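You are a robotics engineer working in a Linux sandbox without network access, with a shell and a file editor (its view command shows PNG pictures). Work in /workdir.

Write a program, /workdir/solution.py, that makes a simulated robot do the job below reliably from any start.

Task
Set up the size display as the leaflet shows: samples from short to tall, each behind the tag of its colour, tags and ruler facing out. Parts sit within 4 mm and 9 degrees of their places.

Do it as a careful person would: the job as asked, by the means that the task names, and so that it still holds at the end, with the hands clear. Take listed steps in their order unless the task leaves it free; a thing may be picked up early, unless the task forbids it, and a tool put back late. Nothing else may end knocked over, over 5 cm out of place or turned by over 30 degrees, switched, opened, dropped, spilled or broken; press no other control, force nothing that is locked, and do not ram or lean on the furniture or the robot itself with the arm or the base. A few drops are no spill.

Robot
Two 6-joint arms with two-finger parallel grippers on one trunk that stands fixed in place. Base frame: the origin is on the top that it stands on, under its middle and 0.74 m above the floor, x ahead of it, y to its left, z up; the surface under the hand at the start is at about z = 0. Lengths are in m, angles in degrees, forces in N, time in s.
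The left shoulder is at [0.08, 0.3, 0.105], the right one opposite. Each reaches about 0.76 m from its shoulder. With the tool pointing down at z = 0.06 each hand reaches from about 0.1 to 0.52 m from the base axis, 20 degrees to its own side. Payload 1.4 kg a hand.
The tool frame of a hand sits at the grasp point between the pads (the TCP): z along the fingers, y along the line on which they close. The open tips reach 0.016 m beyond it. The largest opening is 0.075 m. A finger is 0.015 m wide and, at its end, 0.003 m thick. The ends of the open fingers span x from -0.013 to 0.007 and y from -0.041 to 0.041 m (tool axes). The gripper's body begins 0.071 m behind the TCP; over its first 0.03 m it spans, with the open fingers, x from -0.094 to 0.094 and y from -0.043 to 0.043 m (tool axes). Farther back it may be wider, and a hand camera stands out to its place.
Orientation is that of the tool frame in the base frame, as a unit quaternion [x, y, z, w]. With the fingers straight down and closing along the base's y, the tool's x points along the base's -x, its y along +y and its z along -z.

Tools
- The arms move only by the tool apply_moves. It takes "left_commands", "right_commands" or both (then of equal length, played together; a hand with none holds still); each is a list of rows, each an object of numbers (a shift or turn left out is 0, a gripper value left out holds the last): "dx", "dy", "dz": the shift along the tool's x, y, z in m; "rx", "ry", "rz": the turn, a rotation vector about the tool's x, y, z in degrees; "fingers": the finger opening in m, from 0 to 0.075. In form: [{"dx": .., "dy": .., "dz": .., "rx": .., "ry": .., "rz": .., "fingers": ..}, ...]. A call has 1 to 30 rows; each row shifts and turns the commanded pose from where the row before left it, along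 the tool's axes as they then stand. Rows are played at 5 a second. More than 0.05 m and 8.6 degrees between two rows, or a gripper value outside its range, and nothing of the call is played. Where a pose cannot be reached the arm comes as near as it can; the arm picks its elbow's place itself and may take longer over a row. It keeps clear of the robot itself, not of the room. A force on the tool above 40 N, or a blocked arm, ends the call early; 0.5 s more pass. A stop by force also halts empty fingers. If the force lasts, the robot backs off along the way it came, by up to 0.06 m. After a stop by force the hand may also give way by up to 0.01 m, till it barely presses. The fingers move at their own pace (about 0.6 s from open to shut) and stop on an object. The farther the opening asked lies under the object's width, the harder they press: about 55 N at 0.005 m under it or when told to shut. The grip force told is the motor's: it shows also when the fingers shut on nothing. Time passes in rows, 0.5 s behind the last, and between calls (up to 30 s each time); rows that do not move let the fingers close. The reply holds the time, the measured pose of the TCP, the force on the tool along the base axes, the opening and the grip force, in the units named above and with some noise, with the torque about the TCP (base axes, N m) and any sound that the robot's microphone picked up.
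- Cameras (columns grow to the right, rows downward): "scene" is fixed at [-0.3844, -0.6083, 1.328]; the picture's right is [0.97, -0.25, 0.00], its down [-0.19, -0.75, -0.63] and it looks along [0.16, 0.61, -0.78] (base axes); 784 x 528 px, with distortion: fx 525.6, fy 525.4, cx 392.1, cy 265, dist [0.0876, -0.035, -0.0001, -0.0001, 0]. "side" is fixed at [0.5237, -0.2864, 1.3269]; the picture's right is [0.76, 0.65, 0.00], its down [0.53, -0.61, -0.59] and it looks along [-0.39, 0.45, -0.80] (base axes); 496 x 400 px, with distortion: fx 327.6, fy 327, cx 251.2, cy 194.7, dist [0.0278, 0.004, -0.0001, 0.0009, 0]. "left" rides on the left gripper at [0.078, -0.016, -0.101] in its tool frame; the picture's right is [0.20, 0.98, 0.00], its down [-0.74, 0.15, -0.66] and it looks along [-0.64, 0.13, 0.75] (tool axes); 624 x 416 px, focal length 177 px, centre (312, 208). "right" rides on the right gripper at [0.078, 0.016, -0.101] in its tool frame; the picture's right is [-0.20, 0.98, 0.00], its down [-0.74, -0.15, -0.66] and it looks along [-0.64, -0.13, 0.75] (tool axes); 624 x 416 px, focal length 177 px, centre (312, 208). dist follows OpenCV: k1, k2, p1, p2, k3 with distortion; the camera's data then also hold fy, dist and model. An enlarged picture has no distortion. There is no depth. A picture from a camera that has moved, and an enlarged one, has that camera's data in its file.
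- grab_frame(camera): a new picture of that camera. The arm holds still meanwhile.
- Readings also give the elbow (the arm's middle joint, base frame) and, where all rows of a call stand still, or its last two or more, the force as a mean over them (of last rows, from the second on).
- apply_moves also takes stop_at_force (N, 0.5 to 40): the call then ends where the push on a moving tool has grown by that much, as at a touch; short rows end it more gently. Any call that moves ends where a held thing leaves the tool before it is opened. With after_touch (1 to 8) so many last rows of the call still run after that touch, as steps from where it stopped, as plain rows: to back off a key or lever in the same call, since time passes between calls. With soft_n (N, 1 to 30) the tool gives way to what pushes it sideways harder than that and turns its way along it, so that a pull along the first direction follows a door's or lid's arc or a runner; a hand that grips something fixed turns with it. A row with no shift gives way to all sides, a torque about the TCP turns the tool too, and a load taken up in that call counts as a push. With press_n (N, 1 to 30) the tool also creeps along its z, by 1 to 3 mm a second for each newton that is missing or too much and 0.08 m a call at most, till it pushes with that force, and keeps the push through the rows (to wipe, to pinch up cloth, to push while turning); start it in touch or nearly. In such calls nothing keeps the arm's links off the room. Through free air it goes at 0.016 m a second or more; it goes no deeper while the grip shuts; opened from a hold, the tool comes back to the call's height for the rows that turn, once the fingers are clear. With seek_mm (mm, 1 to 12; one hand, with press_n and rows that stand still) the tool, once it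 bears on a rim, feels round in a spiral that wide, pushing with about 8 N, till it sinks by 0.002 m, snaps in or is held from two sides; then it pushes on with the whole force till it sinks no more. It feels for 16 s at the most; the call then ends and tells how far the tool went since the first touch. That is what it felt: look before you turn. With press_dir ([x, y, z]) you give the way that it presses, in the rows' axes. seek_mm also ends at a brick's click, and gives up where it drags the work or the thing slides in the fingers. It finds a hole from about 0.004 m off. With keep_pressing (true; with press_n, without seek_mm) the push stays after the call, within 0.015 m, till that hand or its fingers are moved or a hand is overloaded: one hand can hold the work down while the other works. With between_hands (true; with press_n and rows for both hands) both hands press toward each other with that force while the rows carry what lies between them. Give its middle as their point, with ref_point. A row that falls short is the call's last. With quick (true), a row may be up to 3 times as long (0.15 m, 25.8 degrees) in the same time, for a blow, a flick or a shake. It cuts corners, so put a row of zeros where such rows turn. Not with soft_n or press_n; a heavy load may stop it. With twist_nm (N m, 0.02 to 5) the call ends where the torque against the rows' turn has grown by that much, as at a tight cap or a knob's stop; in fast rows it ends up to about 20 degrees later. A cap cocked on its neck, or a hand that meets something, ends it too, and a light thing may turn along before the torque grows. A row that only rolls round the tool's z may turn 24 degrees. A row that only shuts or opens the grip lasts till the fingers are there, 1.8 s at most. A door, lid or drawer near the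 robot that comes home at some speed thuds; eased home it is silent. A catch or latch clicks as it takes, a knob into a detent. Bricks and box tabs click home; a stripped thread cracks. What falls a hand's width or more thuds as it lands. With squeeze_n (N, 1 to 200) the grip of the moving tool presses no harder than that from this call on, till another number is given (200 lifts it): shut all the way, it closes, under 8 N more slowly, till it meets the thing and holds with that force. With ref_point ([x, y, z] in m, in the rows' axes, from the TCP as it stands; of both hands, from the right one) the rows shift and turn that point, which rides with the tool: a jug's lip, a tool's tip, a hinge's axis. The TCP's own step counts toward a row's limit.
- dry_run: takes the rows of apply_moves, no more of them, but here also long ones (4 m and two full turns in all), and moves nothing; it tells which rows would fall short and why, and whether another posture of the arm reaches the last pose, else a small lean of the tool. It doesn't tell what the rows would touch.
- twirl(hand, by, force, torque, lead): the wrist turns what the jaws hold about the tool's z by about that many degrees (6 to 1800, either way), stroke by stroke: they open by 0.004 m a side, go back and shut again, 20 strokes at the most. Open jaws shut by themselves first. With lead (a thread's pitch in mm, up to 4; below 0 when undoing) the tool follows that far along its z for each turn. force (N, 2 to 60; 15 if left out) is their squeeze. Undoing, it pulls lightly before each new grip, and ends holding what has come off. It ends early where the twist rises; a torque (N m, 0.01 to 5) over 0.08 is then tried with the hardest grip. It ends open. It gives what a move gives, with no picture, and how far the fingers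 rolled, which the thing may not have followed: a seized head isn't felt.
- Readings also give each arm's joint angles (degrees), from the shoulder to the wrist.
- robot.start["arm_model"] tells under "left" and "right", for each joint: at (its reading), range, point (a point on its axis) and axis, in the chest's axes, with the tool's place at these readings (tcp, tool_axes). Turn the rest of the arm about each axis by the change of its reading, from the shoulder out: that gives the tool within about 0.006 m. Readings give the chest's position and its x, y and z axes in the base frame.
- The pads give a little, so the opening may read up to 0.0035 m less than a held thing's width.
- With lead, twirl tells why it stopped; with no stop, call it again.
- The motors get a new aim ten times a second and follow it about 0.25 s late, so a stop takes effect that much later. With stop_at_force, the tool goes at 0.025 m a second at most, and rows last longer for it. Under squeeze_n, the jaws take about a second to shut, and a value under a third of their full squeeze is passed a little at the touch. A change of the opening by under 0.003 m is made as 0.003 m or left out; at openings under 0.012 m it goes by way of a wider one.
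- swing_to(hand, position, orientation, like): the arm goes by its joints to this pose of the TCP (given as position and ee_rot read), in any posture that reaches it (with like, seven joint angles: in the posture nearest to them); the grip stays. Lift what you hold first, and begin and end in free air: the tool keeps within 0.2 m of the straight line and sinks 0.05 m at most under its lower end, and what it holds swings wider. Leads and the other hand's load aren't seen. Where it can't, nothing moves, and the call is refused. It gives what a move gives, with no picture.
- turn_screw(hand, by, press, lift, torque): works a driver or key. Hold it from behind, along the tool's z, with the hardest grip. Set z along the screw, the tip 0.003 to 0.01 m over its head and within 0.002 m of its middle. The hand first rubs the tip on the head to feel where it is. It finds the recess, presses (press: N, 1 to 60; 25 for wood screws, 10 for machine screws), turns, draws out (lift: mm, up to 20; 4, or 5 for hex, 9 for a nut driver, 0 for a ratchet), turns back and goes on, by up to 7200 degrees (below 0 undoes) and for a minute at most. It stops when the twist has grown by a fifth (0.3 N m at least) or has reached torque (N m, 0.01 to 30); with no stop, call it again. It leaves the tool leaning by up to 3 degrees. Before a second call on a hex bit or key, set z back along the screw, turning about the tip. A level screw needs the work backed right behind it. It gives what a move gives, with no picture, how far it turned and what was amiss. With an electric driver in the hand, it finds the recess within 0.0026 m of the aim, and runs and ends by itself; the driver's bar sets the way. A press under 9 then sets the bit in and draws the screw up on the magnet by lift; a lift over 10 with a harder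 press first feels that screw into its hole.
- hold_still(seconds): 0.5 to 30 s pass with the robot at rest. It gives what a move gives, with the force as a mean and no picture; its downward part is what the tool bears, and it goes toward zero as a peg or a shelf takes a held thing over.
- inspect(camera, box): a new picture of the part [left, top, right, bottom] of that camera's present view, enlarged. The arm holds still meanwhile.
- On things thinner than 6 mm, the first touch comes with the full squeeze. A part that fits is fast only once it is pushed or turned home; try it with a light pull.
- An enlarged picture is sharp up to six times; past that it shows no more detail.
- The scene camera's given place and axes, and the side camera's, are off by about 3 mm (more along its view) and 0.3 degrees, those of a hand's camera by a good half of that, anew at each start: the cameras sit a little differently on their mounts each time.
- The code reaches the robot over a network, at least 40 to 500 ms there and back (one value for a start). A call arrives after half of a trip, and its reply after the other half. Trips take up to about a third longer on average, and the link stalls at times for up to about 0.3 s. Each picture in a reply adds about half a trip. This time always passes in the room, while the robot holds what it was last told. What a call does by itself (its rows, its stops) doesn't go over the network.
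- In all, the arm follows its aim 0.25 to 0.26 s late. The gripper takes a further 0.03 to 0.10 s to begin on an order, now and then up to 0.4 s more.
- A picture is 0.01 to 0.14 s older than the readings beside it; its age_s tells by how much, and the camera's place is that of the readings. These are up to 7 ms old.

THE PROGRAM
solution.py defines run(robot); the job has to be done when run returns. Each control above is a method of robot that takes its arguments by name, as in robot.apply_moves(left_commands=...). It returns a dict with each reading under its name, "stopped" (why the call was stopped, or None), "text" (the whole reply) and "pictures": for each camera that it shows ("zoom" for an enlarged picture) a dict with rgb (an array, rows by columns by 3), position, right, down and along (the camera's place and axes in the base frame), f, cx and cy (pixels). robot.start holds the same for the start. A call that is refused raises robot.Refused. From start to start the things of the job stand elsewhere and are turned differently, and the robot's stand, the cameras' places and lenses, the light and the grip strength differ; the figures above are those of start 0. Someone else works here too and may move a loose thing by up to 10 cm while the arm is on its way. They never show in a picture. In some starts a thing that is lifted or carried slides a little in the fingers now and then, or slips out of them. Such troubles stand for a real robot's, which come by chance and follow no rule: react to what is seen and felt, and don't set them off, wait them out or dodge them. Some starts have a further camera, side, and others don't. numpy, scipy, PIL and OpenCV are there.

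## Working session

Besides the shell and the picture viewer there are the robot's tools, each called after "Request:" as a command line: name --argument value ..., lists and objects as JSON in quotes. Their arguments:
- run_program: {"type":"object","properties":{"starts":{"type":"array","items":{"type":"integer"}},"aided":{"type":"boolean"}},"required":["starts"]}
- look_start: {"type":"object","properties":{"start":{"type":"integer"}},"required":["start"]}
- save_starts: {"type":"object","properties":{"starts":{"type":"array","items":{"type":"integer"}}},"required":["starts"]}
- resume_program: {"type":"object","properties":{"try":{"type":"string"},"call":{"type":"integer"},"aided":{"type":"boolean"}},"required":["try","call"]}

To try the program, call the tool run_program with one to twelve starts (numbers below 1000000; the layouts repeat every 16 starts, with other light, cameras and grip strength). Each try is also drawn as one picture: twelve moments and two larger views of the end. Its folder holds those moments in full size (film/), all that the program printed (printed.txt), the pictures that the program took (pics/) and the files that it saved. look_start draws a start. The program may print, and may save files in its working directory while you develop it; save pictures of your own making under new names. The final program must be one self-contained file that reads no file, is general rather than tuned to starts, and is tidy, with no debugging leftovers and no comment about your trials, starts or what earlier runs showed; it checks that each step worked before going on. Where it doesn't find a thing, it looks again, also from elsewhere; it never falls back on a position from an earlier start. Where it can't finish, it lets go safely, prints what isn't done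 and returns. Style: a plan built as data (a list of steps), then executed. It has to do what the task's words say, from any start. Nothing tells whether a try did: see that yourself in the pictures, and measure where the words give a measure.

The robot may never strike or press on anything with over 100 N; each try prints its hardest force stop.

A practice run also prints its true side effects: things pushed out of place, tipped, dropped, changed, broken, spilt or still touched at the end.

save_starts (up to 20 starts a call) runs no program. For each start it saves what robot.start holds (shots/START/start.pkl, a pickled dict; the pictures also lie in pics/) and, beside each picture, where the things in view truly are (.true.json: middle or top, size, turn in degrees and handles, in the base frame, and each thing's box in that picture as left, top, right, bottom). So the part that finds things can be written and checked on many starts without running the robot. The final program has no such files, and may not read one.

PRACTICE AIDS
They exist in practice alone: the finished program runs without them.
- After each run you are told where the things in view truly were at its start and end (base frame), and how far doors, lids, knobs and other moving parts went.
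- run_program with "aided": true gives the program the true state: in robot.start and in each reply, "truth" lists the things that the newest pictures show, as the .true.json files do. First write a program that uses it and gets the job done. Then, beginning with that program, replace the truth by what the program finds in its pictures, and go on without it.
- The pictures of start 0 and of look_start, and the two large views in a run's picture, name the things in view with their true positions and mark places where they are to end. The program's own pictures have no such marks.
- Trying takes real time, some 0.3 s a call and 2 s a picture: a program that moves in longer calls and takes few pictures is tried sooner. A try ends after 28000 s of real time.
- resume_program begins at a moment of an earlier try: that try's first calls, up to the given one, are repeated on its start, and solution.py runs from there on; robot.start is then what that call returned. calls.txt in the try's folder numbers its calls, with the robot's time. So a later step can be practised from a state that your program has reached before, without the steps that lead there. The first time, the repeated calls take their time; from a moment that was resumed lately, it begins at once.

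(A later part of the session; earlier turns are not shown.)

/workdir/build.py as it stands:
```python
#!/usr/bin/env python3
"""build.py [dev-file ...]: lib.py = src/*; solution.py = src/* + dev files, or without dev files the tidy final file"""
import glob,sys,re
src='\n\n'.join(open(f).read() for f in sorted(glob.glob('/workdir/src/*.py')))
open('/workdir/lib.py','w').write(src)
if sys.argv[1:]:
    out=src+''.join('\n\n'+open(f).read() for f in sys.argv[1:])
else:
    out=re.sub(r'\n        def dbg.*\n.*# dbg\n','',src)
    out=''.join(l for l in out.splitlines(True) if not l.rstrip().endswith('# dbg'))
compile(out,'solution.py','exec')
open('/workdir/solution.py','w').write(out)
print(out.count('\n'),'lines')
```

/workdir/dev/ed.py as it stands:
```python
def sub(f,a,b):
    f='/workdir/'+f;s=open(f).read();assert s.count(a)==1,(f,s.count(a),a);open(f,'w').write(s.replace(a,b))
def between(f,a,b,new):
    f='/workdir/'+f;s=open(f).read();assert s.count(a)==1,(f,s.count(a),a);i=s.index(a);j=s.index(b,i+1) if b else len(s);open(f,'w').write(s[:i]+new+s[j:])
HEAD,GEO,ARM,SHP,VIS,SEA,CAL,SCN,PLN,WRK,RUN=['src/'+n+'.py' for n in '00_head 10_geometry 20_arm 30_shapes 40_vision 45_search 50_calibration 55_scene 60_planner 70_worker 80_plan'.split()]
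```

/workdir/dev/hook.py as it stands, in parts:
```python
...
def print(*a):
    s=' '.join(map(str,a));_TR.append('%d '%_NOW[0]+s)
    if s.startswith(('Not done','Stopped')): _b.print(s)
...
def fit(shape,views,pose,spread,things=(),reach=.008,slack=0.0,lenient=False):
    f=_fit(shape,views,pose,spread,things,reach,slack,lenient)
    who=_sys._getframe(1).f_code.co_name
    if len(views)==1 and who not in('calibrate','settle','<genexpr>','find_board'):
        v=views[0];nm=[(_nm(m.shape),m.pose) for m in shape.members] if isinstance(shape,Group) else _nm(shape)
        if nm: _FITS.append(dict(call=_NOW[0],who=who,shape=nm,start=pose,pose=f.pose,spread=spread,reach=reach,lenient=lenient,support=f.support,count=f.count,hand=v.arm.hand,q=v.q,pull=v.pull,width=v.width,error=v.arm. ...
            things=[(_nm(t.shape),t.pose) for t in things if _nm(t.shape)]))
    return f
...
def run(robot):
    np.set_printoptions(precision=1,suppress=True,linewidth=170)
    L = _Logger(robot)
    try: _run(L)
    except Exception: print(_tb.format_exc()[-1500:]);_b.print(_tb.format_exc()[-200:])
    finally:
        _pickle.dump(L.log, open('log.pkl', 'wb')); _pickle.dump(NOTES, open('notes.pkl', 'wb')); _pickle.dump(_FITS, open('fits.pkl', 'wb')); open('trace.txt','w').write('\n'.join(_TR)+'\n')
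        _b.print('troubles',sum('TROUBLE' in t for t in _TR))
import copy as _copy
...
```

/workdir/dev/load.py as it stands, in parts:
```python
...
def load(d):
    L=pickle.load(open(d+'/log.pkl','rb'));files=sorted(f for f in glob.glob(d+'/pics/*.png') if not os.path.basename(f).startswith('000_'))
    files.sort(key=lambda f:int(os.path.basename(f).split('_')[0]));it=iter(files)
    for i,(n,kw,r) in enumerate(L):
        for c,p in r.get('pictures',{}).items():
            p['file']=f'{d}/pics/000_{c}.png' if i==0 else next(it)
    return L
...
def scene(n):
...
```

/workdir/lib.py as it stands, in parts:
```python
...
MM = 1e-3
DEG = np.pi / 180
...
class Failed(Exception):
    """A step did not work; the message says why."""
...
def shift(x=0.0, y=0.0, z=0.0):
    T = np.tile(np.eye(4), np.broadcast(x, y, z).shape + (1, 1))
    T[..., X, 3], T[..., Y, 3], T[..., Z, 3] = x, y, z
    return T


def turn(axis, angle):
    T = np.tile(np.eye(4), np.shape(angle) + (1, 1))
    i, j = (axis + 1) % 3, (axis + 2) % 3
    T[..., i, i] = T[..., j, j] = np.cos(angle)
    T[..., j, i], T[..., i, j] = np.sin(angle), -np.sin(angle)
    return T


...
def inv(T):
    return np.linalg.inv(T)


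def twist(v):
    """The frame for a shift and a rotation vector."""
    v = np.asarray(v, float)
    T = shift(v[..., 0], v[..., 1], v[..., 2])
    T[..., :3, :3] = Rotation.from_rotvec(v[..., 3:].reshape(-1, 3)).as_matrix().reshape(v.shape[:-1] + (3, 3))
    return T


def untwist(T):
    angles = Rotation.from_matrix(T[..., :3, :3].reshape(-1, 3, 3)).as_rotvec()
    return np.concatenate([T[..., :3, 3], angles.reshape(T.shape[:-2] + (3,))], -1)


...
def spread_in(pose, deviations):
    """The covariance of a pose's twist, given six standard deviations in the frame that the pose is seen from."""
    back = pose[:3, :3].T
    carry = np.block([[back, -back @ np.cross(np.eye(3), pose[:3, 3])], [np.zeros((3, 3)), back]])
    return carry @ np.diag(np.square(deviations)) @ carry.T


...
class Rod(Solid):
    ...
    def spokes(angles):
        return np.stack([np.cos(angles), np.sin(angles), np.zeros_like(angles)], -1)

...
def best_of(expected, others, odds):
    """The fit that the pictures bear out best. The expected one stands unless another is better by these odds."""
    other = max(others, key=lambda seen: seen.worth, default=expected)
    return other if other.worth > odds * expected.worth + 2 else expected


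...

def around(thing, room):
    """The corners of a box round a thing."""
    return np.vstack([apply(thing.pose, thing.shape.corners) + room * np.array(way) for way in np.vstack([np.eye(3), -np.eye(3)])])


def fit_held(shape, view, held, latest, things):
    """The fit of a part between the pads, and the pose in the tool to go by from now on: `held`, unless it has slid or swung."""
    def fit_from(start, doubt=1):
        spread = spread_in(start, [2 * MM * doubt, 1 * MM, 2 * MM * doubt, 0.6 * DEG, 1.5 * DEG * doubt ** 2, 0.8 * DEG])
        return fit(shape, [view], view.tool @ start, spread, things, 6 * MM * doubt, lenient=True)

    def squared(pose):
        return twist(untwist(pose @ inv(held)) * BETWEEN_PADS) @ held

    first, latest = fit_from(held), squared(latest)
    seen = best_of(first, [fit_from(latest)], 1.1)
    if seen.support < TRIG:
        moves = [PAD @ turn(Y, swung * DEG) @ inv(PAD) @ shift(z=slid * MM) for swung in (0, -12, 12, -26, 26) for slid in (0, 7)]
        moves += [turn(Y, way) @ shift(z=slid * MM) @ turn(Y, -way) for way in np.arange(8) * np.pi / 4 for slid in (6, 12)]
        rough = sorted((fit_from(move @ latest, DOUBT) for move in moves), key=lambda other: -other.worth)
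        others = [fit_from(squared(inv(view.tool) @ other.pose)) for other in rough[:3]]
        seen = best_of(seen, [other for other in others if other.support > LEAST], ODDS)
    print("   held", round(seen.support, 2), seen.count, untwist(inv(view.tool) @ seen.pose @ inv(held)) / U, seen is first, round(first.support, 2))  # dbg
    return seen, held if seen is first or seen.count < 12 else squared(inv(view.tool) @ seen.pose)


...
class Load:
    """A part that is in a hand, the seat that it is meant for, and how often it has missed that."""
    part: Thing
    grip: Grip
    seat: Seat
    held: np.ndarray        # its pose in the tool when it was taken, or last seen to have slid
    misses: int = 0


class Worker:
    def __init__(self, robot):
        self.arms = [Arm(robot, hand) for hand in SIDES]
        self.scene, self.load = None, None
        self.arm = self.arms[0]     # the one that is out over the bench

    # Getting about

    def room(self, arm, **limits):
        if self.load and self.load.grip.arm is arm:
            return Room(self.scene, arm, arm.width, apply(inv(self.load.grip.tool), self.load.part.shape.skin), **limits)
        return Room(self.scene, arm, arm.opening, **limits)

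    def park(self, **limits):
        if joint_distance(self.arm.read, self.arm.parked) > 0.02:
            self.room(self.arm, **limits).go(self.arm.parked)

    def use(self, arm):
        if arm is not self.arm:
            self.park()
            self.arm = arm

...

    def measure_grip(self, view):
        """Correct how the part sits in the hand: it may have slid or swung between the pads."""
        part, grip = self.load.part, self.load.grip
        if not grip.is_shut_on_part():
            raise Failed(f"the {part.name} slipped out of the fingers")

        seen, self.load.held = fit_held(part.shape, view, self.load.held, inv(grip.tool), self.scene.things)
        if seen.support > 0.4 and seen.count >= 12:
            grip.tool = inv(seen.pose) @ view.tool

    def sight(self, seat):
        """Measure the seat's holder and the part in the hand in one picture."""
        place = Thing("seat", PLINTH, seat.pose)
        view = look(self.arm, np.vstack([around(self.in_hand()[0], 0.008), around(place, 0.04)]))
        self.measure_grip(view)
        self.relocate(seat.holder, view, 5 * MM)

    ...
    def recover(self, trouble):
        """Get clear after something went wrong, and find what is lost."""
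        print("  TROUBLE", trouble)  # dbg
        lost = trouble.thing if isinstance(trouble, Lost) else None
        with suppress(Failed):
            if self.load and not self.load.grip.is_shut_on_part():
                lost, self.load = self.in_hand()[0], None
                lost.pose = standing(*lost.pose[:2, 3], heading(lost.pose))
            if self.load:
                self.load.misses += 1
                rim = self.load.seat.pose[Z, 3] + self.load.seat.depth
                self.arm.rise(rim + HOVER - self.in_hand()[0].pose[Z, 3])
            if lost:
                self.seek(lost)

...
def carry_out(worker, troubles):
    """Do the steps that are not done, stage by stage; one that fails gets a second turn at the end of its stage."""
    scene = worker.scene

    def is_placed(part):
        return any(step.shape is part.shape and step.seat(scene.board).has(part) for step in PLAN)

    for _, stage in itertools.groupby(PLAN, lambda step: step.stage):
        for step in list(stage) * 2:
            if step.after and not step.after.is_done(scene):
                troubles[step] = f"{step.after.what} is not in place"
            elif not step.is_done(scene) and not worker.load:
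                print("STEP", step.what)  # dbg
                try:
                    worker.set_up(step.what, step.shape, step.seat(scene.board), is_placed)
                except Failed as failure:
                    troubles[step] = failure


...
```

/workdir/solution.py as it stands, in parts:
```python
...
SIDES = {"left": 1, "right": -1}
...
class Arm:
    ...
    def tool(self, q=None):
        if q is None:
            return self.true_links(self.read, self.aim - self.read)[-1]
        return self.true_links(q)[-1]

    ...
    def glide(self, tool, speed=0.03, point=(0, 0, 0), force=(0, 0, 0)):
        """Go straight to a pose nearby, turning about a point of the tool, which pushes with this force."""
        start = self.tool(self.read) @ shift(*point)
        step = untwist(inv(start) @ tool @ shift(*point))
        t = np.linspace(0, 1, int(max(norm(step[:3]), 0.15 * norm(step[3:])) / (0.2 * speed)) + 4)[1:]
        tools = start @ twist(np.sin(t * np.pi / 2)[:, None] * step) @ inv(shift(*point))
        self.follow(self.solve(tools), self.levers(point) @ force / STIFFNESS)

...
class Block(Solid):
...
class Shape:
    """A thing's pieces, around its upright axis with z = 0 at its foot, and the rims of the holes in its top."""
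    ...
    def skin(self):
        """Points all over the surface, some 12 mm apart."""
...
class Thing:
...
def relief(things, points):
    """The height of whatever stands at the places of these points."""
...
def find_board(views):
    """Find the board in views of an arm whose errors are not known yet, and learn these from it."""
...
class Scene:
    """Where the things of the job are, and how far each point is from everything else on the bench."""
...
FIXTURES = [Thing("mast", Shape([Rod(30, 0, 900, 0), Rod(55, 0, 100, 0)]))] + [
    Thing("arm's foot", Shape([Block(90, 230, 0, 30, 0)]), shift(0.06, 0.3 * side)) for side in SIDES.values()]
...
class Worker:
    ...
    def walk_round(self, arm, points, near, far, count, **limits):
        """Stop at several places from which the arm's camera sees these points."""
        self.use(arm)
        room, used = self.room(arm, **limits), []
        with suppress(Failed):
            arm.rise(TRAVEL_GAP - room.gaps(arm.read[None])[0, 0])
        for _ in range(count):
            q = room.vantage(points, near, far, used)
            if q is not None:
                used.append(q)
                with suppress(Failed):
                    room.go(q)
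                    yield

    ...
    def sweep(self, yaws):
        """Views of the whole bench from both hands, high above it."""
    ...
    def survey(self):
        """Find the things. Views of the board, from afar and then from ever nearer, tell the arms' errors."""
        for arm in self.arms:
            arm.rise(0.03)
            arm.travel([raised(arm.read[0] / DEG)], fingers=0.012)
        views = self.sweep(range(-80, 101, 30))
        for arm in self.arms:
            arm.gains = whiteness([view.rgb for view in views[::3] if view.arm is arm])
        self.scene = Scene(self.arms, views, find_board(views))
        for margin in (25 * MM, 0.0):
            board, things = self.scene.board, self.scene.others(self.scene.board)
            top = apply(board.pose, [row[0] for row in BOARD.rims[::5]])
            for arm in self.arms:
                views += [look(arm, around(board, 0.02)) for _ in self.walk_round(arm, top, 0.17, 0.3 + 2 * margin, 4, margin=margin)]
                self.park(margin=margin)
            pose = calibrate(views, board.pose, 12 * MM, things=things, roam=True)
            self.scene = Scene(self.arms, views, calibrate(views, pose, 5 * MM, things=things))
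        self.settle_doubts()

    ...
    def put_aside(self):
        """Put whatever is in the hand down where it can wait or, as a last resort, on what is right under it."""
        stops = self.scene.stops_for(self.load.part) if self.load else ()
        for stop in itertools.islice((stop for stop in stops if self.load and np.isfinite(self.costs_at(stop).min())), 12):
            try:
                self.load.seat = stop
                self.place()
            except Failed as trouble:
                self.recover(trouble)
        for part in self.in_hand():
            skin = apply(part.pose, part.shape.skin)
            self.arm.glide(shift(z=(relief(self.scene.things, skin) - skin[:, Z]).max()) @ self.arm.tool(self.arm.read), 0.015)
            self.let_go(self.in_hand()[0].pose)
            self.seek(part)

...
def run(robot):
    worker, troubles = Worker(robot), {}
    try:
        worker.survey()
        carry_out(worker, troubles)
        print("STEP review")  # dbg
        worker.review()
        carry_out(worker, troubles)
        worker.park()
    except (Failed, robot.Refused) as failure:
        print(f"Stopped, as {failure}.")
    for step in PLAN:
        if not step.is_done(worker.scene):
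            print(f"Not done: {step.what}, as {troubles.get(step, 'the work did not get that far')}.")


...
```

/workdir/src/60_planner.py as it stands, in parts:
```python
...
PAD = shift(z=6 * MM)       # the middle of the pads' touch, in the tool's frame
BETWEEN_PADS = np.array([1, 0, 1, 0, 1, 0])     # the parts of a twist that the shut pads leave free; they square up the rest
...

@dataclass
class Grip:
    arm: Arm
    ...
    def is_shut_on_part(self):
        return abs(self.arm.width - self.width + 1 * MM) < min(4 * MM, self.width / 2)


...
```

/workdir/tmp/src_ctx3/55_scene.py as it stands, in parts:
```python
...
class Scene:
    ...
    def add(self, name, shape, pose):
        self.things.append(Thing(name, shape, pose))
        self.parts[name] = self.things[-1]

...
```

View /workdir/tmp/a.png

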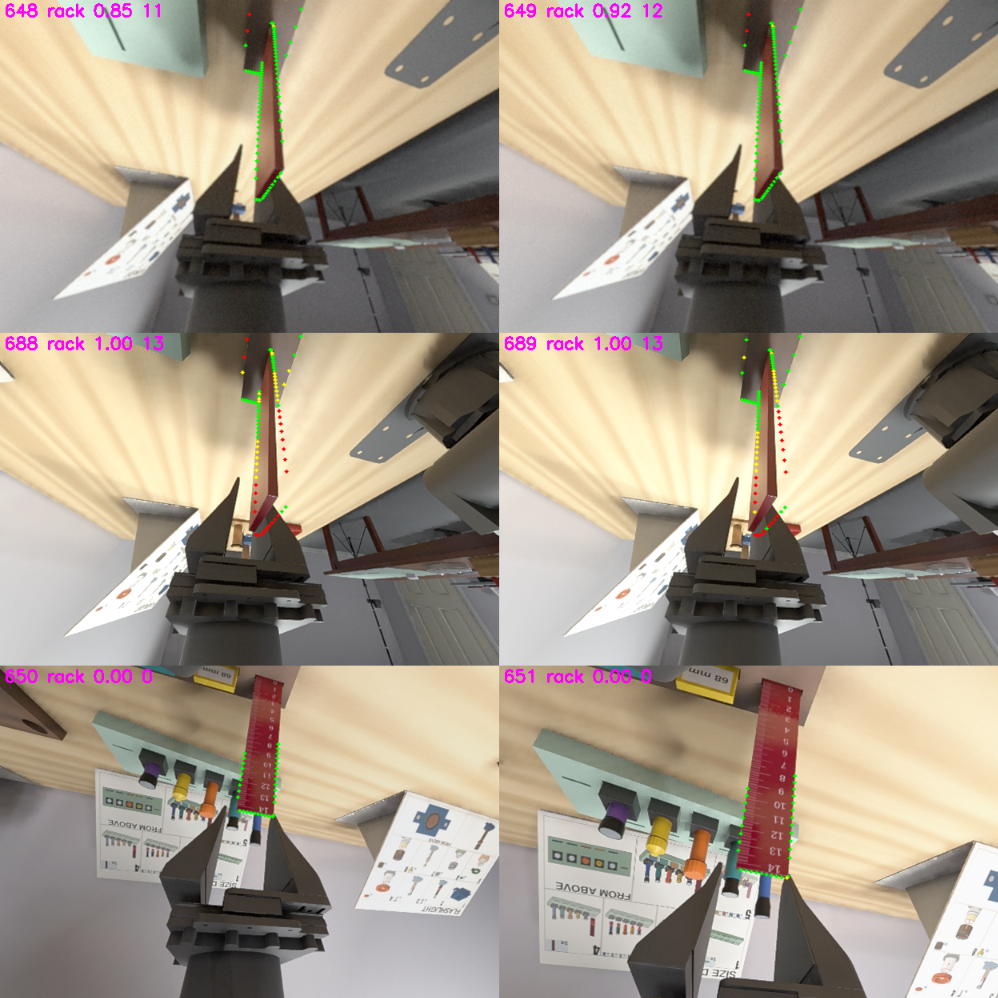

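```bash
cd /workdir/dev; export OMP_NUM_THREADS=1; cat > e9.py <<'E'
from ed import *
between(WRK,"def fit_held(","@dataclass\nclass Load:","")
sub(WRK,"""    misses: int = 0

""",'''    misses: int = 0

    def measure(self, view, things):
        """Correct how the part sits in the hand: it may have slid or swung between the pads."""
        def fit_from(start, doubt=1.0):
            spread = spread_in(start, [2 * MM * doubt, 1 * MM, 2 * MM * doubt, 0.6 * DEG, 1.5 * DEG * doubt ** 2, 0.8 * DEG])
            return fit(self.part.shape, [view], view.tool @ start, spread, things, 6 * MM * doubt, lenient=True)

        def squared(pose):
            return twist(untwist(pose @ inv(self.held)) * BETWEEN_PADS) @ self.held

        first, latest = fit_from(self.held), squared(inv(self.grip.tool))
        seen = best_of(first, [fit_from(latest)], 1.1)
        if seen.support < 0.85:
            rough = sorted((fit_from(slip @ latest, 1.5) for slip in SLIPS), key=lambda other: -other.worth)
            others = [fit_from(squared(inv(view.tool) @ other.pose)) for other in rough[:3]]
            seen = best_of(seen, [other for other in others if other.support > 0.72], 1.35)
        print("   held", round(seen.support, 2), seen.count, untwist(inv(view.tool) @ seen.pose @ inv(self.held)) / U, seen is first, round(first.support, 2))  # dbg
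        if seen.support > 0.4 and seen.count >= 12:
            self.grip.tool = inv(seen.pose) @ view.tool
            if seen is not first:
                self.held = squared(inv(self.grip.tool))

''')
between(WRK,"    def measure_grip(self, view):","    def sight(",'''    def measure_grip(self, view):
        if not self.load.grip.is_shut_on_part():
            raise Failed(f"the {self.load.part.name} slipped out of the fingers")
        self.load.measure(view, self.scene.things)

''')
sub(WRK,"""def around(thing, room):""","""SLIPS = [PAD @ turn(Y, swung * DEG) @ inv(PAD) @ shift(z=slid * MM) for swung in (0, -12, 12, -26, 26) for slid in (0, 7)]
SLIPS += [shift(x * slid * MM, 0, z * slid * MM) for x, z, _ in Rod.spokes(np.arange(8) * np.pi / 4) for slid in (6, 12)]


def around(thing, room):""")
sub(WRK,'''        print("  TROUBLE", trouble)  # dbg
''','''        print(f"Recovering, as {trouble}.")
''')
sub(RUN,'''                print("STEP", step.what)  # dbg
''','''                print(f"Placing: {step.what}.")
''')
E
python3 e9.py; cd ..; sed -i "s/'TROUBLE' in t/'Recovering' in t/" dev/hook.py; cat dev/tb.py; python3 build.py; cat src/20_arm.py src/50_calibration.py; sed -n 1,148p src/60_planner.py
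```

```text
import sys,re
# tb.py run... : troubles per step
for d in sys.argv[1:]:
    out=[];step=''
    for l in open('/workdir/runs/%s/trace.txt'%d):
        if 'STEP' in l: step=l.split('STEP')[1].strip();new=True
        elif 'TROUBLE' in l:
            t=l.split('TROUBLE')[1].strip().replace('the ','').replace(' is not where it was',' LOST')
            if out and out[-1][1]==t and not new: out[-1][2]+=1
            else: out.append([('['+step+'] ' if new else '')+l.split()[0],t,1])
            new=False
    print(d,'; '.join('%s %s%s'%(a,t,' x%d'%n if n>1 else '') for a,t,n in out)[:1100])
2163 lines
# ---------------------------------------------------------------- arms

# Joints, from the shoulder out: yaw, shoulder, elbow, pitch, side, roll.
SIDES = {"left": 1, "right": -1}
TOOL_DOWN = turn(Y, np.pi)
WRIST_TO_TCP = np.array([0.044, 0, 0.1663])
LOWEST = np.array([-146, -86, 27, -87, -86, -116.5]) * DEG     # the elbow keeps well short of the straight arm
HIGHEST = np.array([146, 116, 173, 87, 86, 116.5]) * DEG
FRICTION = np.array([0.24, 0.68, 0.52, 0.58, 0.55, 0.45]) * DEG    # how far a moving joint trails its aim
STIFFNESS = np.array([80, 80, 80, 10, 10, 10])      # N m per radian
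OPEN = 0.075
ROW = {"dx": 1, "dy": 1, "dz": 1, "rx": DEG, "ry": DEG, "rz": DEG}      # a row's fields and their units

# The errors of an arm's readings, with their likely sizes.
OFFSET, BASE, TOOL, CAMERA, SAG, PLAY = (slice(*ends) for ends in itertools.pairwise((0, 6, 12, 15, 18, 22, 28)))
ERROR_SIZE = np.r_[np.array([1, 1, 1, 3, 3, 3]) * DEG, 3 * MM, 3 * MM, 6 * MM, np.array([1, 1, 0.3]) * DEG,
                   [3 * MM] * 3, [0.2 * DEG] * 3, np.array([0.05, 0.1, 0.5, 0.5]) * DEG, [0.1 * DEG] * 6]


def links(q):
    """The frames of upper arm, forearm, wrist and tool, seen from the foot of the arm's first joint."""
    q = np.moveaxis(q, -1, 0)
    upper = turn(Z, q[0]) @ shift(0.02) @ turn(Y, q[1])
    fore = upper @ shift(z=0.264) @ turn(Y, q[2] - np.pi / 2)
    wrist = fore @ shift(0.245, 0, 0.06) @ turn(Y, q[3] - np.pi / 2)
    return upper, fore, wrist, wrist @ shift(z=-0.074) @ turn(X, q[4]) @ turn(Z, q[5]) @ TOOL_DOWN @ shift(*WRIST_TO_TCP)


def joints_for(tool):
    """The joints that give these tool frames (seen as in links); NaN where they are too far."""
    x, y, z = np.moveaxis(tool[..., :3, 3] - tool[..., :3, :3] @ WRIST_TO_TCP, -1, 0)
    yaw = np.arctan2(y, x)
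    M = turn(Z, -yaw) @ tool @ TOOL_DOWN
    tilt = np.arctan2(M[..., X, Z], M[..., Z, Z])
    out, up = np.hypot(x, y) - 0.02 + 0.074 * np.sin(tilt), z + 0.074 * np.cos(tilt)
    upper, fore = 0.264, np.hypot(0.245, 0.06)
    with np.errstate(invalid="ignore"):
        bend = np.arccos((out ** 2 + up ** 2 - upper ** 2 - fore ** 2) / (2 * upper * fore))
    shoulder = np.arctan2(out, up) - np.arctan2(fore * np.sin(bend), upper + fore * np.cos(bend))
    elbow = bend + np.arctan2(0.06, 0.245)
    return np.stack([yaw, shoulder, elbow, tilt - shoulder - elbow + np.pi,
                     np.arcsin(np.clip(-M[..., Y, Z], -1, 1)), np.arctan2(M[..., Y, X], M[..., Y, Y])], -1)


def weight_torques(q):
    """Roughly what the arm's own weight asks of the shoulder, elbow, pitch and side joints (N m)."""
    upper, fore, wrist, _ = links(q * [0, 1, 1, 1, 1, 1])
    hand = wrist @ shift(z=-0.074) @ turn(X, q[..., 4]) @ shift(z=-0.08)
    pitch = 7 * (hand - wrist)[..., X, 3] - 0.4 * wrist[..., X, Z]
    elbow = pitch + 17 * (wrist - fore)[..., X, 3]
    return np.stack([elbow + 28 * (fore - upper)[..., X, 3], elbow, pitch,
                     -7 * hand[..., Y, 3] * wrist[..., Z, Z]], -1)


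def friction(q):
    """FRICTION in this posture: at shoulder and elbow it grows with the load."""
    return FRICTION + np.pad((np.abs(weight_torques(q)) - [5.5, 4.5, 0, 0]) * [0.085, 0.1, 0, 0] * DEG, 1)


def raised(yaw, side=0.0, roll=0.0):
    """Joint positions with the hand drawn in, high above everything on the bench."""
    return np.array([yaw, -30, 90, 85, side, roll]) * DEG


class Arm:
    """One arm. `read` and `aim` are its measured and commanded joints; `error` turns readings into true poses."""

    def __init__(self, robot, hand):
        self.robot, self.hand, self.side = robot, hand, SIDES[hand]
        self.foot = shift(0.06, 0.3 * self.side, 0.105)
        self.parked = raised(60 * self.side)
        self.error = np.zeros(len(ERROR_SIZE))
        self.gains = np.ones(3)
        self.note(robot.start)
        self.aim, self.command = self.read, links(self.read)[-1]
        self.opening = OPEN
        self.barred = []      # joint positions that the robot would not take

    def note(self, reply):
        self.angles = reply[f"{self.hand}_joint angles"]
        j, s = np.radians(self.angles), self.side
        coarse = np.array([-s * j[0], j[1], j[3], j[4], s * (j[5] - np.pi / 2), s * j[6]])
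        tool = links(coarse)[-1]
        tool[:3, 3] = reply[f"{self.hand}_position"] - self.foot[:3, 3]
        fine = joints_for(tool)
        self.read = fine if np.abs(fine - coarse).max() < 1 * DEG else coarse
        self.width = reply[f"{self.hand}_width"]

    def true_links(self, q, pull=0.0, error=None):
        """The links in the base frame for these readings; `pull` is the aim's lead over them."""
        error = self.error if error is None else error
        true = q + error[..., OFFSET] + error[..., PLAY] * np.clip(pull / FRICTION, -1, 1)
        true[..., 1:5] += error[..., SAG] * weight_torques(q)
        foot = self.foot @ twist(error[..., BASE])
        *arm, tool = (foot @ link for link in links(true))
        return *arm, tool @ shift(*np.moveaxis(error[..., TOOL], -1, 0))

    def mount(self, error=None):
        """The camera's frame in the tool's."""
        return MOUNTS[self.hand] @ twist(np.r_[0, 0, 0, (self.error if error is None else error)[CAMERA]])

    def tool(self, q=None):
        if q is None:
            return self.true_links(self.read, self.aim - self.read)[-1]
        return self.true_links(q)[-1]

    def solve(self, tool):
        """The readings at which the tool truly has these poses; NaN where it can't."""
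        true = joints_for(inv(self.foot @ twist(self.error[BASE])) @ tool @ shift(*-self.error[TOOL]))
        q = true - self.error[OFFSET]
        q[..., 1:5] -= self.error[SAG] * weight_torques(q)
        return np.where(((q > LOWEST) & (q < HIGHEST)).all(-1, keepdims=True), q, np.nan)

    def send(self, aims, fingers):
        """Make one call with a row for each aim. The robot rounds the rows, so each makes up for the one before."""
        command, rows = self.command, []
        for tool in links(aims)[-1]:
            step = untwist(inv(command) @ tool)
            step = np.r_[step[:3].round(4), (step[3:] / DEG).round(2)]
            command = command @ twist(step * list(ROW.values()))
            rows.append(dict(zip(ROW, step.tolist())))
        if fingers is not None:
            rows[0]["fingers"] = self.opening = float(np.clip(fingers, 0, OPEN))
        order = {f"{self.hand}_commands": rows}
        if np.abs(aims - self.aim).max() > 3 * DEG:
            if short := re.search(r"fall short: row (\d+)", self.robot.dry_run(**order)["text"]):
                self.barred.append(aims[int(short[1]) - 1])
                raise Barred(f"the {self.hand} arm would meet the robot's body")
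        try:
            reply = self.robot.apply_moves(**order)
        except self.robot.Refused as refusal:
            raise Failed(f"a move of the {self.hand} arm was refused ({refusal})") from refusal
        self.note(reply)
        self.aim, self.command = aims[-1], command
        if reply["stopped"] or any("out of reach" in key for key in reply):
            self.aim, self.command = self.read, links(self.read)[-1]
            raise Failed(f"the {self.hand} arm stopped short ({reply['stopped'] or 'out of reach'})")

    def play(self, aims, fingers=None):
        """Move the aim through these joint positions, a row each, or more where a step is too long for one."""
        aims = np.vstack([self.aim, aims])
        while True:
            tools = links(aims)[-1]
            steps = untwist(inv(tools[:-1]) @ tools[1:])
            long = np.flatnonzero((norm(steps[:, :3]) > 0.045) | (norm(steps[:, 3:]) > 8.3 * DEG))
            if not len(long):
                break
            aims = np.insert(aims, long + 1, (aims[long] + aims[long + 1]) / 2, axis=0)
        for first in range(1, len(aims), 30):
            self.send(aims[first:first + 30], fingers if first == 1 else None)

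    def follow(self, path, push=0.0, fingers=None):
        """Pass through these joint positions, a row each, with the aim ahead by the joints' friction and the push."""
        if np.isnan(path).any():
            raise Failed(f"the {self.hand} arm cannot reach")
        lag, aims = np.clip((self.aim - self.read - push) / friction(self.read), -1, 1), []
        for q, step in zip(path, np.diff(path, axis=0, prepend=self.read[None])):
            lag = np.clip(lag + step / (0.02 * DEG), -1, 1)
            aims.append(q + lag * friction(q) + push)
        self.play(aims + aims[-1:], fingers)

    def anchor(self):
        """Set the aim to where the arm is. Near its own body the robot trims moves without telling, so the aim can stray."""
        aim, tool = self.read, self.foot @ links(self.read)[-1]
        with suppress(self.robot.Refused):
            self.note(self.robot.swing_to(hand=self.hand, position=tool[:3, 3].tolist(), like=list(self.angles),
                                          orientation=Rotation.from_matrix(tool[:3, :3]).as_quat().tolist()))
            self.aim, self.command = aim, links(aim)[-1]

    def travel(self, waypoints, fingers=None):
        """Go through these joint positions, easing in and out."""
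        corners = np.vstack([self.read, waypoints])
        cost = np.abs(np.diff(corners, axis=0)) * np.array([1.6, 1.6, 1.4, 1, 1, 0.8]) / (7 * DEG)
        along = np.r_[0, np.cumsum(norm(cost) + 1e-9)]
        t = np.linspace(0, 1, int(along[-1] * 1.3) + 4)[1:]
        eased = along[-1] * (t - 0.45 * np.sin(2 * np.pi * t) / np.pi)
        self.follow(np.stack([np.interp(eased, along, joint) for joint in corners.T], -1), fingers=fingers)

    def rise(self, height):
        """Go straight up by this much, or as far as the arm can."""
        t = np.linspace(0, 1, int(abs(height) / (6 * MM)) + 4)[1:]
        path = self.solve(shift(z=np.sin(t * np.pi / 2) * height) @ self.tool(self.read))
        path = path[np.isfinite(path.cumsum(0)).all(-1)]
        if height > 0 and len(path):
            self.follow(path)

    def levers(self, point):
        """How a point of the tool moves with each joint."""
        return (apply(self.tool(self.read + 1e-6 * np.eye(6)), [point])[:, 0] - apply(self.tool(self.read), point)) / 1e-6

    def glide(self, tool, speed=0.03, point=(0, 0, 0), force=(0, 0, 0)):
        """Go straight to a pose nearby, turning about a point of the tool, which pushes with this force."""
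        start = self.tool(self.read) @ shift(*point)
        step = untwist(inv(start) @ tool @ shift(*point))
        t = np.linspace(0, 1, int(max(norm(step[:3]), 0.15 * norm(step[3:])) / (0.2 * speed)) + 4)[1:]
        tools = start @ twist(np.sin(t * np.pi / 2)[:, None] * step) @ inv(shift(*point))
        self.follow(self.solve(tools), self.levers(point) @ force / STIFFNESS)

    def creep(self, steps, point):
        """Turn some joints a little further, leaving alone those that would hardly move the point.

        Where something holds the tool back, each call adds to the push, up to a few newtons.
        """
        moving = np.abs(steps) * np.maximum(norm(self.levers(point)), 0.06) > 0.3 * MM
        lead = np.sign(steps) * np.clip(np.sign(steps) * (self.aim - self.read), *np.outer([0.7, 2.5], friction(self.read)))
        aim = np.where(moving, self.read + steps + lead, self.aim)
        self.play([*np.linspace(self.aim, aim, 4)[1:], aim])

    def home_in(self, tool, point, tolerance):
        """Correct the pose till a point of the tool is where it should be; its height matters least."""
        for slack in np.array([0, 0, 0, 0.2, 0.4, 0.7, 1, 1.5, 2]) * MM:
            if norm((apply(self.tool(), point) - apply(tool, point)) * [1, 1, 0.6]) < tolerance + slack:
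                return
            steps = self.solve(tool) - self.solve(self.tool())
            if np.isnan(steps).any():
                break
            self.creep(steps, point)
        raise Failed(f"the {self.hand} hand did not get to its place")

    def nudge(self, point, way):
        """Shift a point of the tool a little, mostly by wrist and shoulder. The big joints never ease off upward."""
        levers, ease = self.levers(point), np.array([0.03, 1, 0.03, 4, 4, 0])
        steps = ease * (levers @ np.linalg.solve(levers.T * ease @ levers + 1e-5 * np.eye(3), way))
        steps[1:3] *= steps[1:3] * levers[1:3, Z] < 0
        self.creep(steps, point)

    def sway(self, point, force, push=(0, 0, 0)):
        """Let a point of the tool push to and fro with this force, and for good with that one."""
        levers = self.levers(point)
        aim, swing = self.aim + levers @ push / STIFFNESS, levers @ force / STIFFNESS
        swing[3:5] += np.clip(swing[3:5] / (0.5 * DEG), -1, 1) * FRICTION[3:5]
        self.play([*aim + np.array([0.4, 0.8, 1, 0.4, -0.4, -0.8, -1, -0.4, 0.4, 0.6, 0, 0])[:, None] * swing])

    def set_fingers(self, opening):
        self.play([self.aim], opening)
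# ---------------------------------------------------------------- calibration

def align_wrist(arm, views, board, move_board):
    """A first estimate of the wrist's errors: turn it till the board's top covers the green of the views."""
    x, y = np.meshgrid(np.linspace(-0.2, 0.2, 26), np.linspace(-0.096, 0.096, 13))
    points = np.stack([x, y, np.full_like(x, BOARD.height)], -1).reshape(-1, 3)
    depth = (np.abs(points) - BOARD.solids[0].half)[:, :2].max(1)
    q, pull = np.array([view.q for view in views]), np.array([view.pull for view in views])

    def unpack(x):
        error = arm.error.copy()
        error[OFFSET] = x[:6]
        return error, board @ standing(*x[6:] * move_board)

    def misfit(x, greens, blur):
        error, pose = unpack(x)
        cameras = arm.true_links(q, pull, error)[-1] @ arm.mount()
        rows = [x[:6] / ERROR_SIZE[OFFSET], x[6:] / 0.05]
        for view, camera, (green, clear) in zip(views, cameras, greens):
            uv = view.project(apply(pose, points), camera)
            known, seen = (ndimage.map_coordinates(image, uv.T[::-1] - 0.5, order=1) for image in (clear, green))
            rows.append(3 * (seen - known * ramp(-depth, -1.2 * blur, 1.2 * blur)))
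        return np.concatenate(rows)

    x = np.r_[arm.error[OFFSET], 0, 0, 0]
    for blur in (0.025, 0.01):
        greens = [[cv2.GaussianBlur(image.astype(np.float32), (0, 0), blur * view.f / 0.45)
                   for image in (view.looks & GREEN > 0, view.looks > 0)] for view in views]
        x = least_squares(misfit, x, args=(greens, blur), x_scale=0.01, max_nfev=15).x
    arm.error, board = unpack(x)
    for view in views:
        view.locate()
    return board


def calibrate(views, board, reach, shape=BOARD, things=(), roam=False):
    """Refine the board's pose and the arms' errors till all views of the board agree. Gives the pose.

    With `roam`, the board is sought in a wide space in those views that fit badly.
    """
    spread = reach / 2 * np.array([1, 1, 1, 4, 4, 4])
    noise = np.diag(np.r_[[0.4 * MM] * 3, [0.08 * DEG] * 3] ** 2)
    starts = board @ shift(*np.mgrid[-36:37:18, -18:19:18, -15:16:15].reshape(3, -1) * MM)
    sights = {}
    for view in views:
        seen = fit(shape, [view], board, spread, things, reach)
        if roam and seen.support < 0.8 and seen.sought > 50:
            seen = max((fit(shape, [view], start, spread, things, reach) for start in starts), key=lambda seen: seen.count)
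        if seen.count >= 40 and seen.support > 0.6:
            trust = inv(inv(seen.knowledge + np.eye(6)) + noise)
            sights.setdefault(view.arm, []).append((view.q, view.pull, inv(view.camera) @ seen.pose,
                                                    np.linalg.cholesky((trust + trust.T) / 2).T))
    if not sights:
        raise Failed("the display board is not in sight")
    sights = {arm: [np.array(column) for column in zip(*rows)] for arm, rows in sights.items()}

    def misfit(x):
        pose, rows = board @ standing(*x[:3]), []
        for (arm, (q, pull, seen, weight)), error in zip(sights.items(), x[3:].reshape(len(sights), -1)):
            cameras = arm.true_links(q, pull, error)[-1] @ arm.mount(error)
            off = np.einsum("nij,nj->ni", weight, untwist(inv(cameras @ seen) @ pose))
            rows += [(off / (1 + norm(off)[:, None] ** 2 / 12) ** 0.3).ravel(), error / ERROR_SIZE]
        return np.concatenate(rows)

    x = least_squares(misfit, np.concatenate([np.zeros(3)] + [arm.error for arm in sights]),
                      x_scale=np.concatenate([[0.01] * 3] + [ERROR_SIZE] * len(sights)), max_nfev=12).x
    for arm, error in zip(sights, x[3:].reshape(len(sights), -1)):
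        arm.error = error
    for view in views:
        view.locate()
    return board @ standing(*x[:3])


def find_board(views):
    """Find the board in views of an arm whose errors are not known yet, and learn these from it."""
    wide = [view for view in views if view.f < 200]
    board = best_oblong(votes(wide, GRID + UP * BOARD.height, GREEN), BOARD)
    for order, arm in enumerate(dict.fromkeys(view.arm for view in views)):
        board = align_wrist(arm, [view for view in wide if view.arm is arm], board, move_board=order == 0)
    for view in views:
        view.locate()
    board = calibrate(views, board, 12 * MM, Shape(BOARD.solids))
    ways = [board, board @ turn(Z, np.pi)]
    rims = [sum(fit(BOARD, [view], way, [1.5 * MM] * 3 + [0.4 * DEG] * 3, reach=3 * MM).count for view in views) for way in ways]
    return calibrate(views, calibrate(views, ways[np.argmax(rims)], 10 * MM, roam=True), 5 * MM)
# ---------------------------------------------------------------- keeping clear

# Balls (x, y, z, radius) that cover the upper arm, the forearm and the wrist, each in its own frame.
ARM_BALLS = [np.array(balls) * MM for balls in (
    [(x, 0, z, 29) for z in range(60, 280, 30) for x in (-8, 16)],
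    [(0, 0, 0, 40), (25, 0, 35, 36)] + [(x, 0, 60, 34) for x in range(55, 250, 32)],
    [(0, 0, 0, 38), (0, 0, -74, 34), (38, 0, -74, 35), (25, 0, -35, 32)])]
# For a finger: z, some x, the radius, and how far the middle lies behind the pad (mm).
FINGER_BALLS = [(13, (1, 6), 3, 1.5), (3, (-9, -2, 5), 3.5, 2), (-9, (-19, -6, 5), 4.5, 3), (-22, (-30, -12, 3), 7, 6),
                (-37, (-46, -28, -12, 2), 10, 9), (-58, (-86, -65, -44, -23, -2), 14, 13)]
BODY_BALLS = ([(x, y, -84, 16) for x in (-80, -61, -42, -23, -4) for y in (-28, 0, 28)]
              + [(-44, 0, z, 36) for z in (-115, -150, -185)])
CAMERA_BALLS = [(15, -3, -115, 14), (40, -8, -115, 15), (60, -13, -113, 15), (80, -18, -112, 22)]     # left hand
FIXTURES = [Thing("mast", Shape([Rod(30, 0, 900, 0), Rod(55, 0, 100, 0)]))] + [
    Thing("arm's foot", Shape([Block(90, 230, 0, 30, 0)]), shift(0.06, 0.3 * side)) for side in SIDES.values()]
FIXTURES[0].pose = np.eye(4)
LEAST_GAP, TRAVEL_GAP = 2 * MM, 22 * MM
JOINT_REACH = np.array([0.35, 0.35, 0.3, 0.22, 0.17, 0.1])      # how far a turn of each joint moves the hand


def joint_distance(a, b):
    return norm((a - b) * JOINT_REACH)


def nearest_ways(ways, targets):
    """For each target, the way whose last stop is nearest to it, and that stop."""
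    stops = np.array([way[-1] for way in ways])
    nearest = joint_distance(targets[:, None], stops).argmin(1)
    return [ways[k] for k in nearest], stops[nearest]


def hand_balls(side, opening):
    fingers = [(x, s * (opening / 2 / MM + behind), z, radius)
               for z, xs, radius, behind in FINGER_BALLS for x in xs for s in (-1, 1)]
    return np.vstack([fingers, BODY_BALLS, np.multiply(CAMERA_BALLS, [1, side, 1, 1])]) * MM


class Room:
    """The space in which an arm moves while the other is parked, with its fingers at some opening and perhaps a load.

    The arm stays above the floor, and keeps the margin from all things on top of the usual gaps.
    """

    def __init__(self, scene, arm, opening, load=None, ignore=(), floor=0.0, margin=0.0):
        self.scene, self.arm, self.floor, self.margin = scene, arm, floor, margin
        self.hand = hand_balls(arm.side, opening)
        if load is not None:
            self.hand = np.vstack([self.hand, np.pad(load, ((0, 0), (0, 1)))])
        self.things = scene.others(*ignore)
        for other in (other for other in scene.arms if other is not arm):
            upper, fore, _, tool = other.true_links(other.parked)
            self.things += [Thing("arm", UPPER_ARM, upper, 15 * MM), Thing("arm", FOREARM, fore @ shift(0.12), 15 * MM),
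                            Thing("arm", Shape([Block(220, 100, -250, 20, 0)]), tool, 15 * MM),
                            Thing("arm", Shape([Rod(70, -105, 45, 0)]), other.foot, 15 * MM)]

    def gaps(self, q):
        """For each joint position, the gaps to the bench, the clutter, the robot itself and each thing."""
        groups = ARM_BALLS + [self.hand]
        centres = np.concatenate([apply(frame, balls[:, :3]) for frame, balls in zip(self.arm.true_links(q), groups)], 1)
        radii = np.concatenate([balls[:, 3] for balls in groups])
        gaps = [(centres[..., Z] - radii).min(1) - self.floor, (self.scene.clutter_distance(centres) - radii).min(1) - self.margin,
                self.body_gap(q)]
        for thing in self.things:
            corners = apply(thing.pose, thing.shape.corners)
            middle = corners.mean(0)
            near = norm(centres - middle) < norm(corners - middle).max() + 0.08 + self.margin
            gap = np.ones(near.shape)
            if near.any():
                gap[near] = thing.distance(centres[near])
            gaps.append((gap - radii).min(1) - thing.berth - self.margin)
        return np.stack(gaps, -1)

    def body_gap(self, q):
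        """The gap to the robot itself. Round a barred position, all that come as near to the body are ruled out."""
        gap = drawn = np.minimum(self.drawn_gap(q), self.drawn_gap(q + self.arm.error[OFFSET]))
        for barred in self.arm.barred:
            away, limit = joint_distance(q, barred), min(self.drawn_gap(barred[None])[0], 12 * MM)
            gap = np.min([gap, away - 8 * MM, np.maximum(drawn - limit, away - 50 * MM)], axis=0)
        return gap

    def drawn_gap(self, q):
        """The shapes of the robot are drawn with room to spare, so the hand may enter them a little."""
        upper, _, _, tool = links(q)
        frames = [(UPPER_ARM, upper @ shift(0.004)), (SHOULDER, turn(Z, q[:, 0]) @ shift(0.016))]
        frames += [(thing.shape, inv(self.arm.foot) @ thing.pose) for thing in FIXTURES]
        return 5 * MM + np.min([(shape.distance(apply(inv(frame) @ tool, self.hand[:, :3])) - self.hand[:, 3]).min(1)
                                for shape, frame in frames], axis=0)

    def risk(self, q):
        """A cost that grows as gaps narrow and joints near their ends; infinite where the arm can't be."""
        flat = q.reshape(-1, 6)
        cost = np.full(len(flat), np.inf)
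        reached = np.isfinite(flat).all(-1)
        if reached.any():
            gaps = self.gaps(flat[reached])
            ends = np.exp(-np.minimum(flat - LOWEST, HIGHEST - flat)[reached] / (3 * DEG)).sum(-1)
            cost[reached] = np.where(gaps.min(-1) > LEAST_GAP, np.exp(-np.maximum(gaps, 0) / (6 * MM)).sum(-1) + ends, np.inf)
        return cost.reshape(q.shape[:-1])

    def route(self, goal):
        """Joint positions that lead to the goal, or None. Trees of random steps grow from both ends till they meet."""
        ends = np.array([self.arm.read, goal])
        tips, tight = self.arm.tool(ends)[:, :3, 3], self.gaps(ends).min(-1) - 1.5 * MM

        def progress(a, b):
            """How much of each step from a to b is clear; only near the ends may the gaps be narrow."""
            counts = (joint_distance(a, b) / (9 * MM)).astype(int) + 2
            step, t = np.repeat(np.arange(len(a)), counts), np.concatenate([np.arange(1, n + 1) / n for n in counts])
            q = a[step] + t[:, None] * (b - a)[step]
            away = norm(self.arm.tool(q)[:, None, :3, 3] - tips)
            blocked = self.gaps(q).min(-1) < np.minimum(TRAVEL_GAP, (tight + 0.15 * away).min(-1))
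            share = np.ones(len(a))
            np.minimum.at(share, step[blocked], (t - 1 / counts[step])[blocked])
            return share

        def shortened(way):
            first, second = np.triu_indices(len(way), 1)
            cost = np.zeros((len(way),) * 2)
            cost[first, second] = (joint_distance(way[first], way[second]) + 0.02) * (
                (progress(way[first], way[second]) == 1) | (second == first + 1))
            before, kept = dijkstra(cost, indices=0, return_predecessors=True)[1], [len(way) - 1]
            while kept[0]:
                kept.insert(0, before[kept[0]])
            return way[kept]

        if progress(ends[:1], ends[1:])[0] == 1:
            return ends[1:]
        trees = [[ends[:1]], [ends[1:]]]      # each entry is the way from the tree's end to one of its tips
        for attempt in range(40):
            own, other = trees[attempt % 2], trees[1 - attempt % 2]
            targets = ends[0] + np.clip(RANDOM.uniform(-0.3, 1.3, (30, 1)), 0, 1) * (goal - ends[0])
            targets += RANDOM.normal(size=(30, 6)) * min(0.03 + 0.008 * attempt, 0.2) / JOINT_REACH
            targets = np.clip(targets, LOWEST + 2 * DEG, HIGHEST - 2 * DEG)
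            ways, starts = nearest_ways(own, targets)
            share = progress(starts, targets)
            grown = [np.vstack([way, start + t * (0.8 if t < 1 else 1) * (target - start)])
                     for way, start, target, t in zip(ways, starts, targets, share) if t > 0]
            if not grown:
                continue
            own += grown
            reached = np.array([way[-1] for way in grown])
            ways, starts = nearest_ways(other, reached)
            joined = [np.vstack([a, b[::-1]]) for a, b, t in zip(grown, ways, progress(reached, starts)) if t == 1]
            if joined:
                way = shortened(min(joined, key=lambda way: joint_distance(way[:-1], way[1:]).sum())[::1 - attempt % 2 * 2])
                return shortened(np.insert(way, range(1, len(way)), (way[:-1] + way[1:]) / 2, axis=0))[1:]
        return None
```

```bash
cd /workdir/dev; export OMP_NUM_THREADS=1; cat > e9.py <<'E'
from ed import *
sub(PLN,"""FIXTURES = [Thing("mast", Shape([Rod(30, 0, 900, 0), Rod(55, 0, 100, 0)]))] + [
    Thing("arm's foot", Shape([Block(90, 230, 0, 30, 0)]), shift(0.06, 0.3 * side)) for side in SIDES.values()]
FIXTURES[0].pose = np.eye(4)
""","""FIXTURES = [Thing("arm's foot", Shape([Block(90, 230, 0, 30, 0)]), shift(0.06, 0.3 * side)) for side in SIDES.values()]
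FIXTURES.append(Thing("mast", Shape([Rod(30, 0, 900, 0), Rod(55, 0, 100, 0)]), np.eye(4)))
""")
sub(WRK,"""        self.scene = Scene(self.arms, views, find_board(views))
""","""        try:
            pose = find_board(views)
        except Failed:
            views += self.sweep(range(-65, 86, 30))
            pose = find_board(views)
        self.scene = Scene(self.arms, views, pose)
""")
sub(WRK,"""            self.arm.glide(shift(z=(relief(self.scene.things, skin) - skin[:, Z]).max()) @ self.arm.tool(self.arm.read), 0.015)
""","""            with suppress(Failed):
                self.arm.glide(shift(z=(relief(self.scene.things, skin) - skin[:, Z]).max()) @ self.arm.tool(self.arm.read), 0.015)
""")
sub(RUN,'''        print("STEP review")  # dbg
''','')
E
python3 e9.py; cd ..; python3 build.py; cat > dev/unused.py <<'E'
import ast,re,collections
s=open('/workdir/solution.py').read();t=ast.parse(s)
words=collections.Counter(re.findall(r'[A-Za-z_]\w*',re.sub(r'#.*','',s)))
names=set()
for n in ast.walk(t):
    if isinstance(n,(ast.FunctionDef,ast.ClassDef)): names.add(n.name)
    elif isinstance(n,ast.Name) and isinstance(n.ctx,ast.Store): names.add(n.id)
    elif isinstance(n,ast.alias): names.add(n.asname or n.name)
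    elif isinstance(n,ast.Attribute) and isinstance(n.ctx,ast.Store): names.add(n.attr)
print('once:',[n for n in names if words[n]<2])
for f in ast.walk(t):
    if isinstance(f,ast.FunctionDef):
        st={n.id for n in ast.walk(f) if isinstance(n,ast.Name) and isinstance(n.ctx,ast.Store)}|{a.arg for a in f.args.args}
        ld={n.id for n in ast.walk(f) if isinstance(n,ast.Name) and isinstance(n.ctx,ast.Load)}
        if st-ld-{'_','self'}: print(f.name,st-ld-{'_','self'})
import builtins
defined=names|{a.arg for n in ast.walk(t) if isinstance(n,ast.arguments) for a in n.args+[x for x in (n.vararg,n.kwarg) if x]}|set(dir(builtins))|{n.name for n in ast.walk(t) if isinstance(n,ast.ExceptHandler)}
print('undefined:',{n.id for n in ast.walk(t) if isinstance(n,ast.Name) and n.id not in defined})
print('long:',sum(len(l)>140 for l in s.splitlines()),max(len(l) for l in s.splitlines()),'prints',s.count('print('),'dbg',s.count('dbg'))
E
python3 dev/unused.py; python3 -c "import solution"
```

```text
2168 lines
once: ['__post_init__', 'run']
outline {'eye'}
undefined: set()
long: 3 143 prints 4 dbg 0
```

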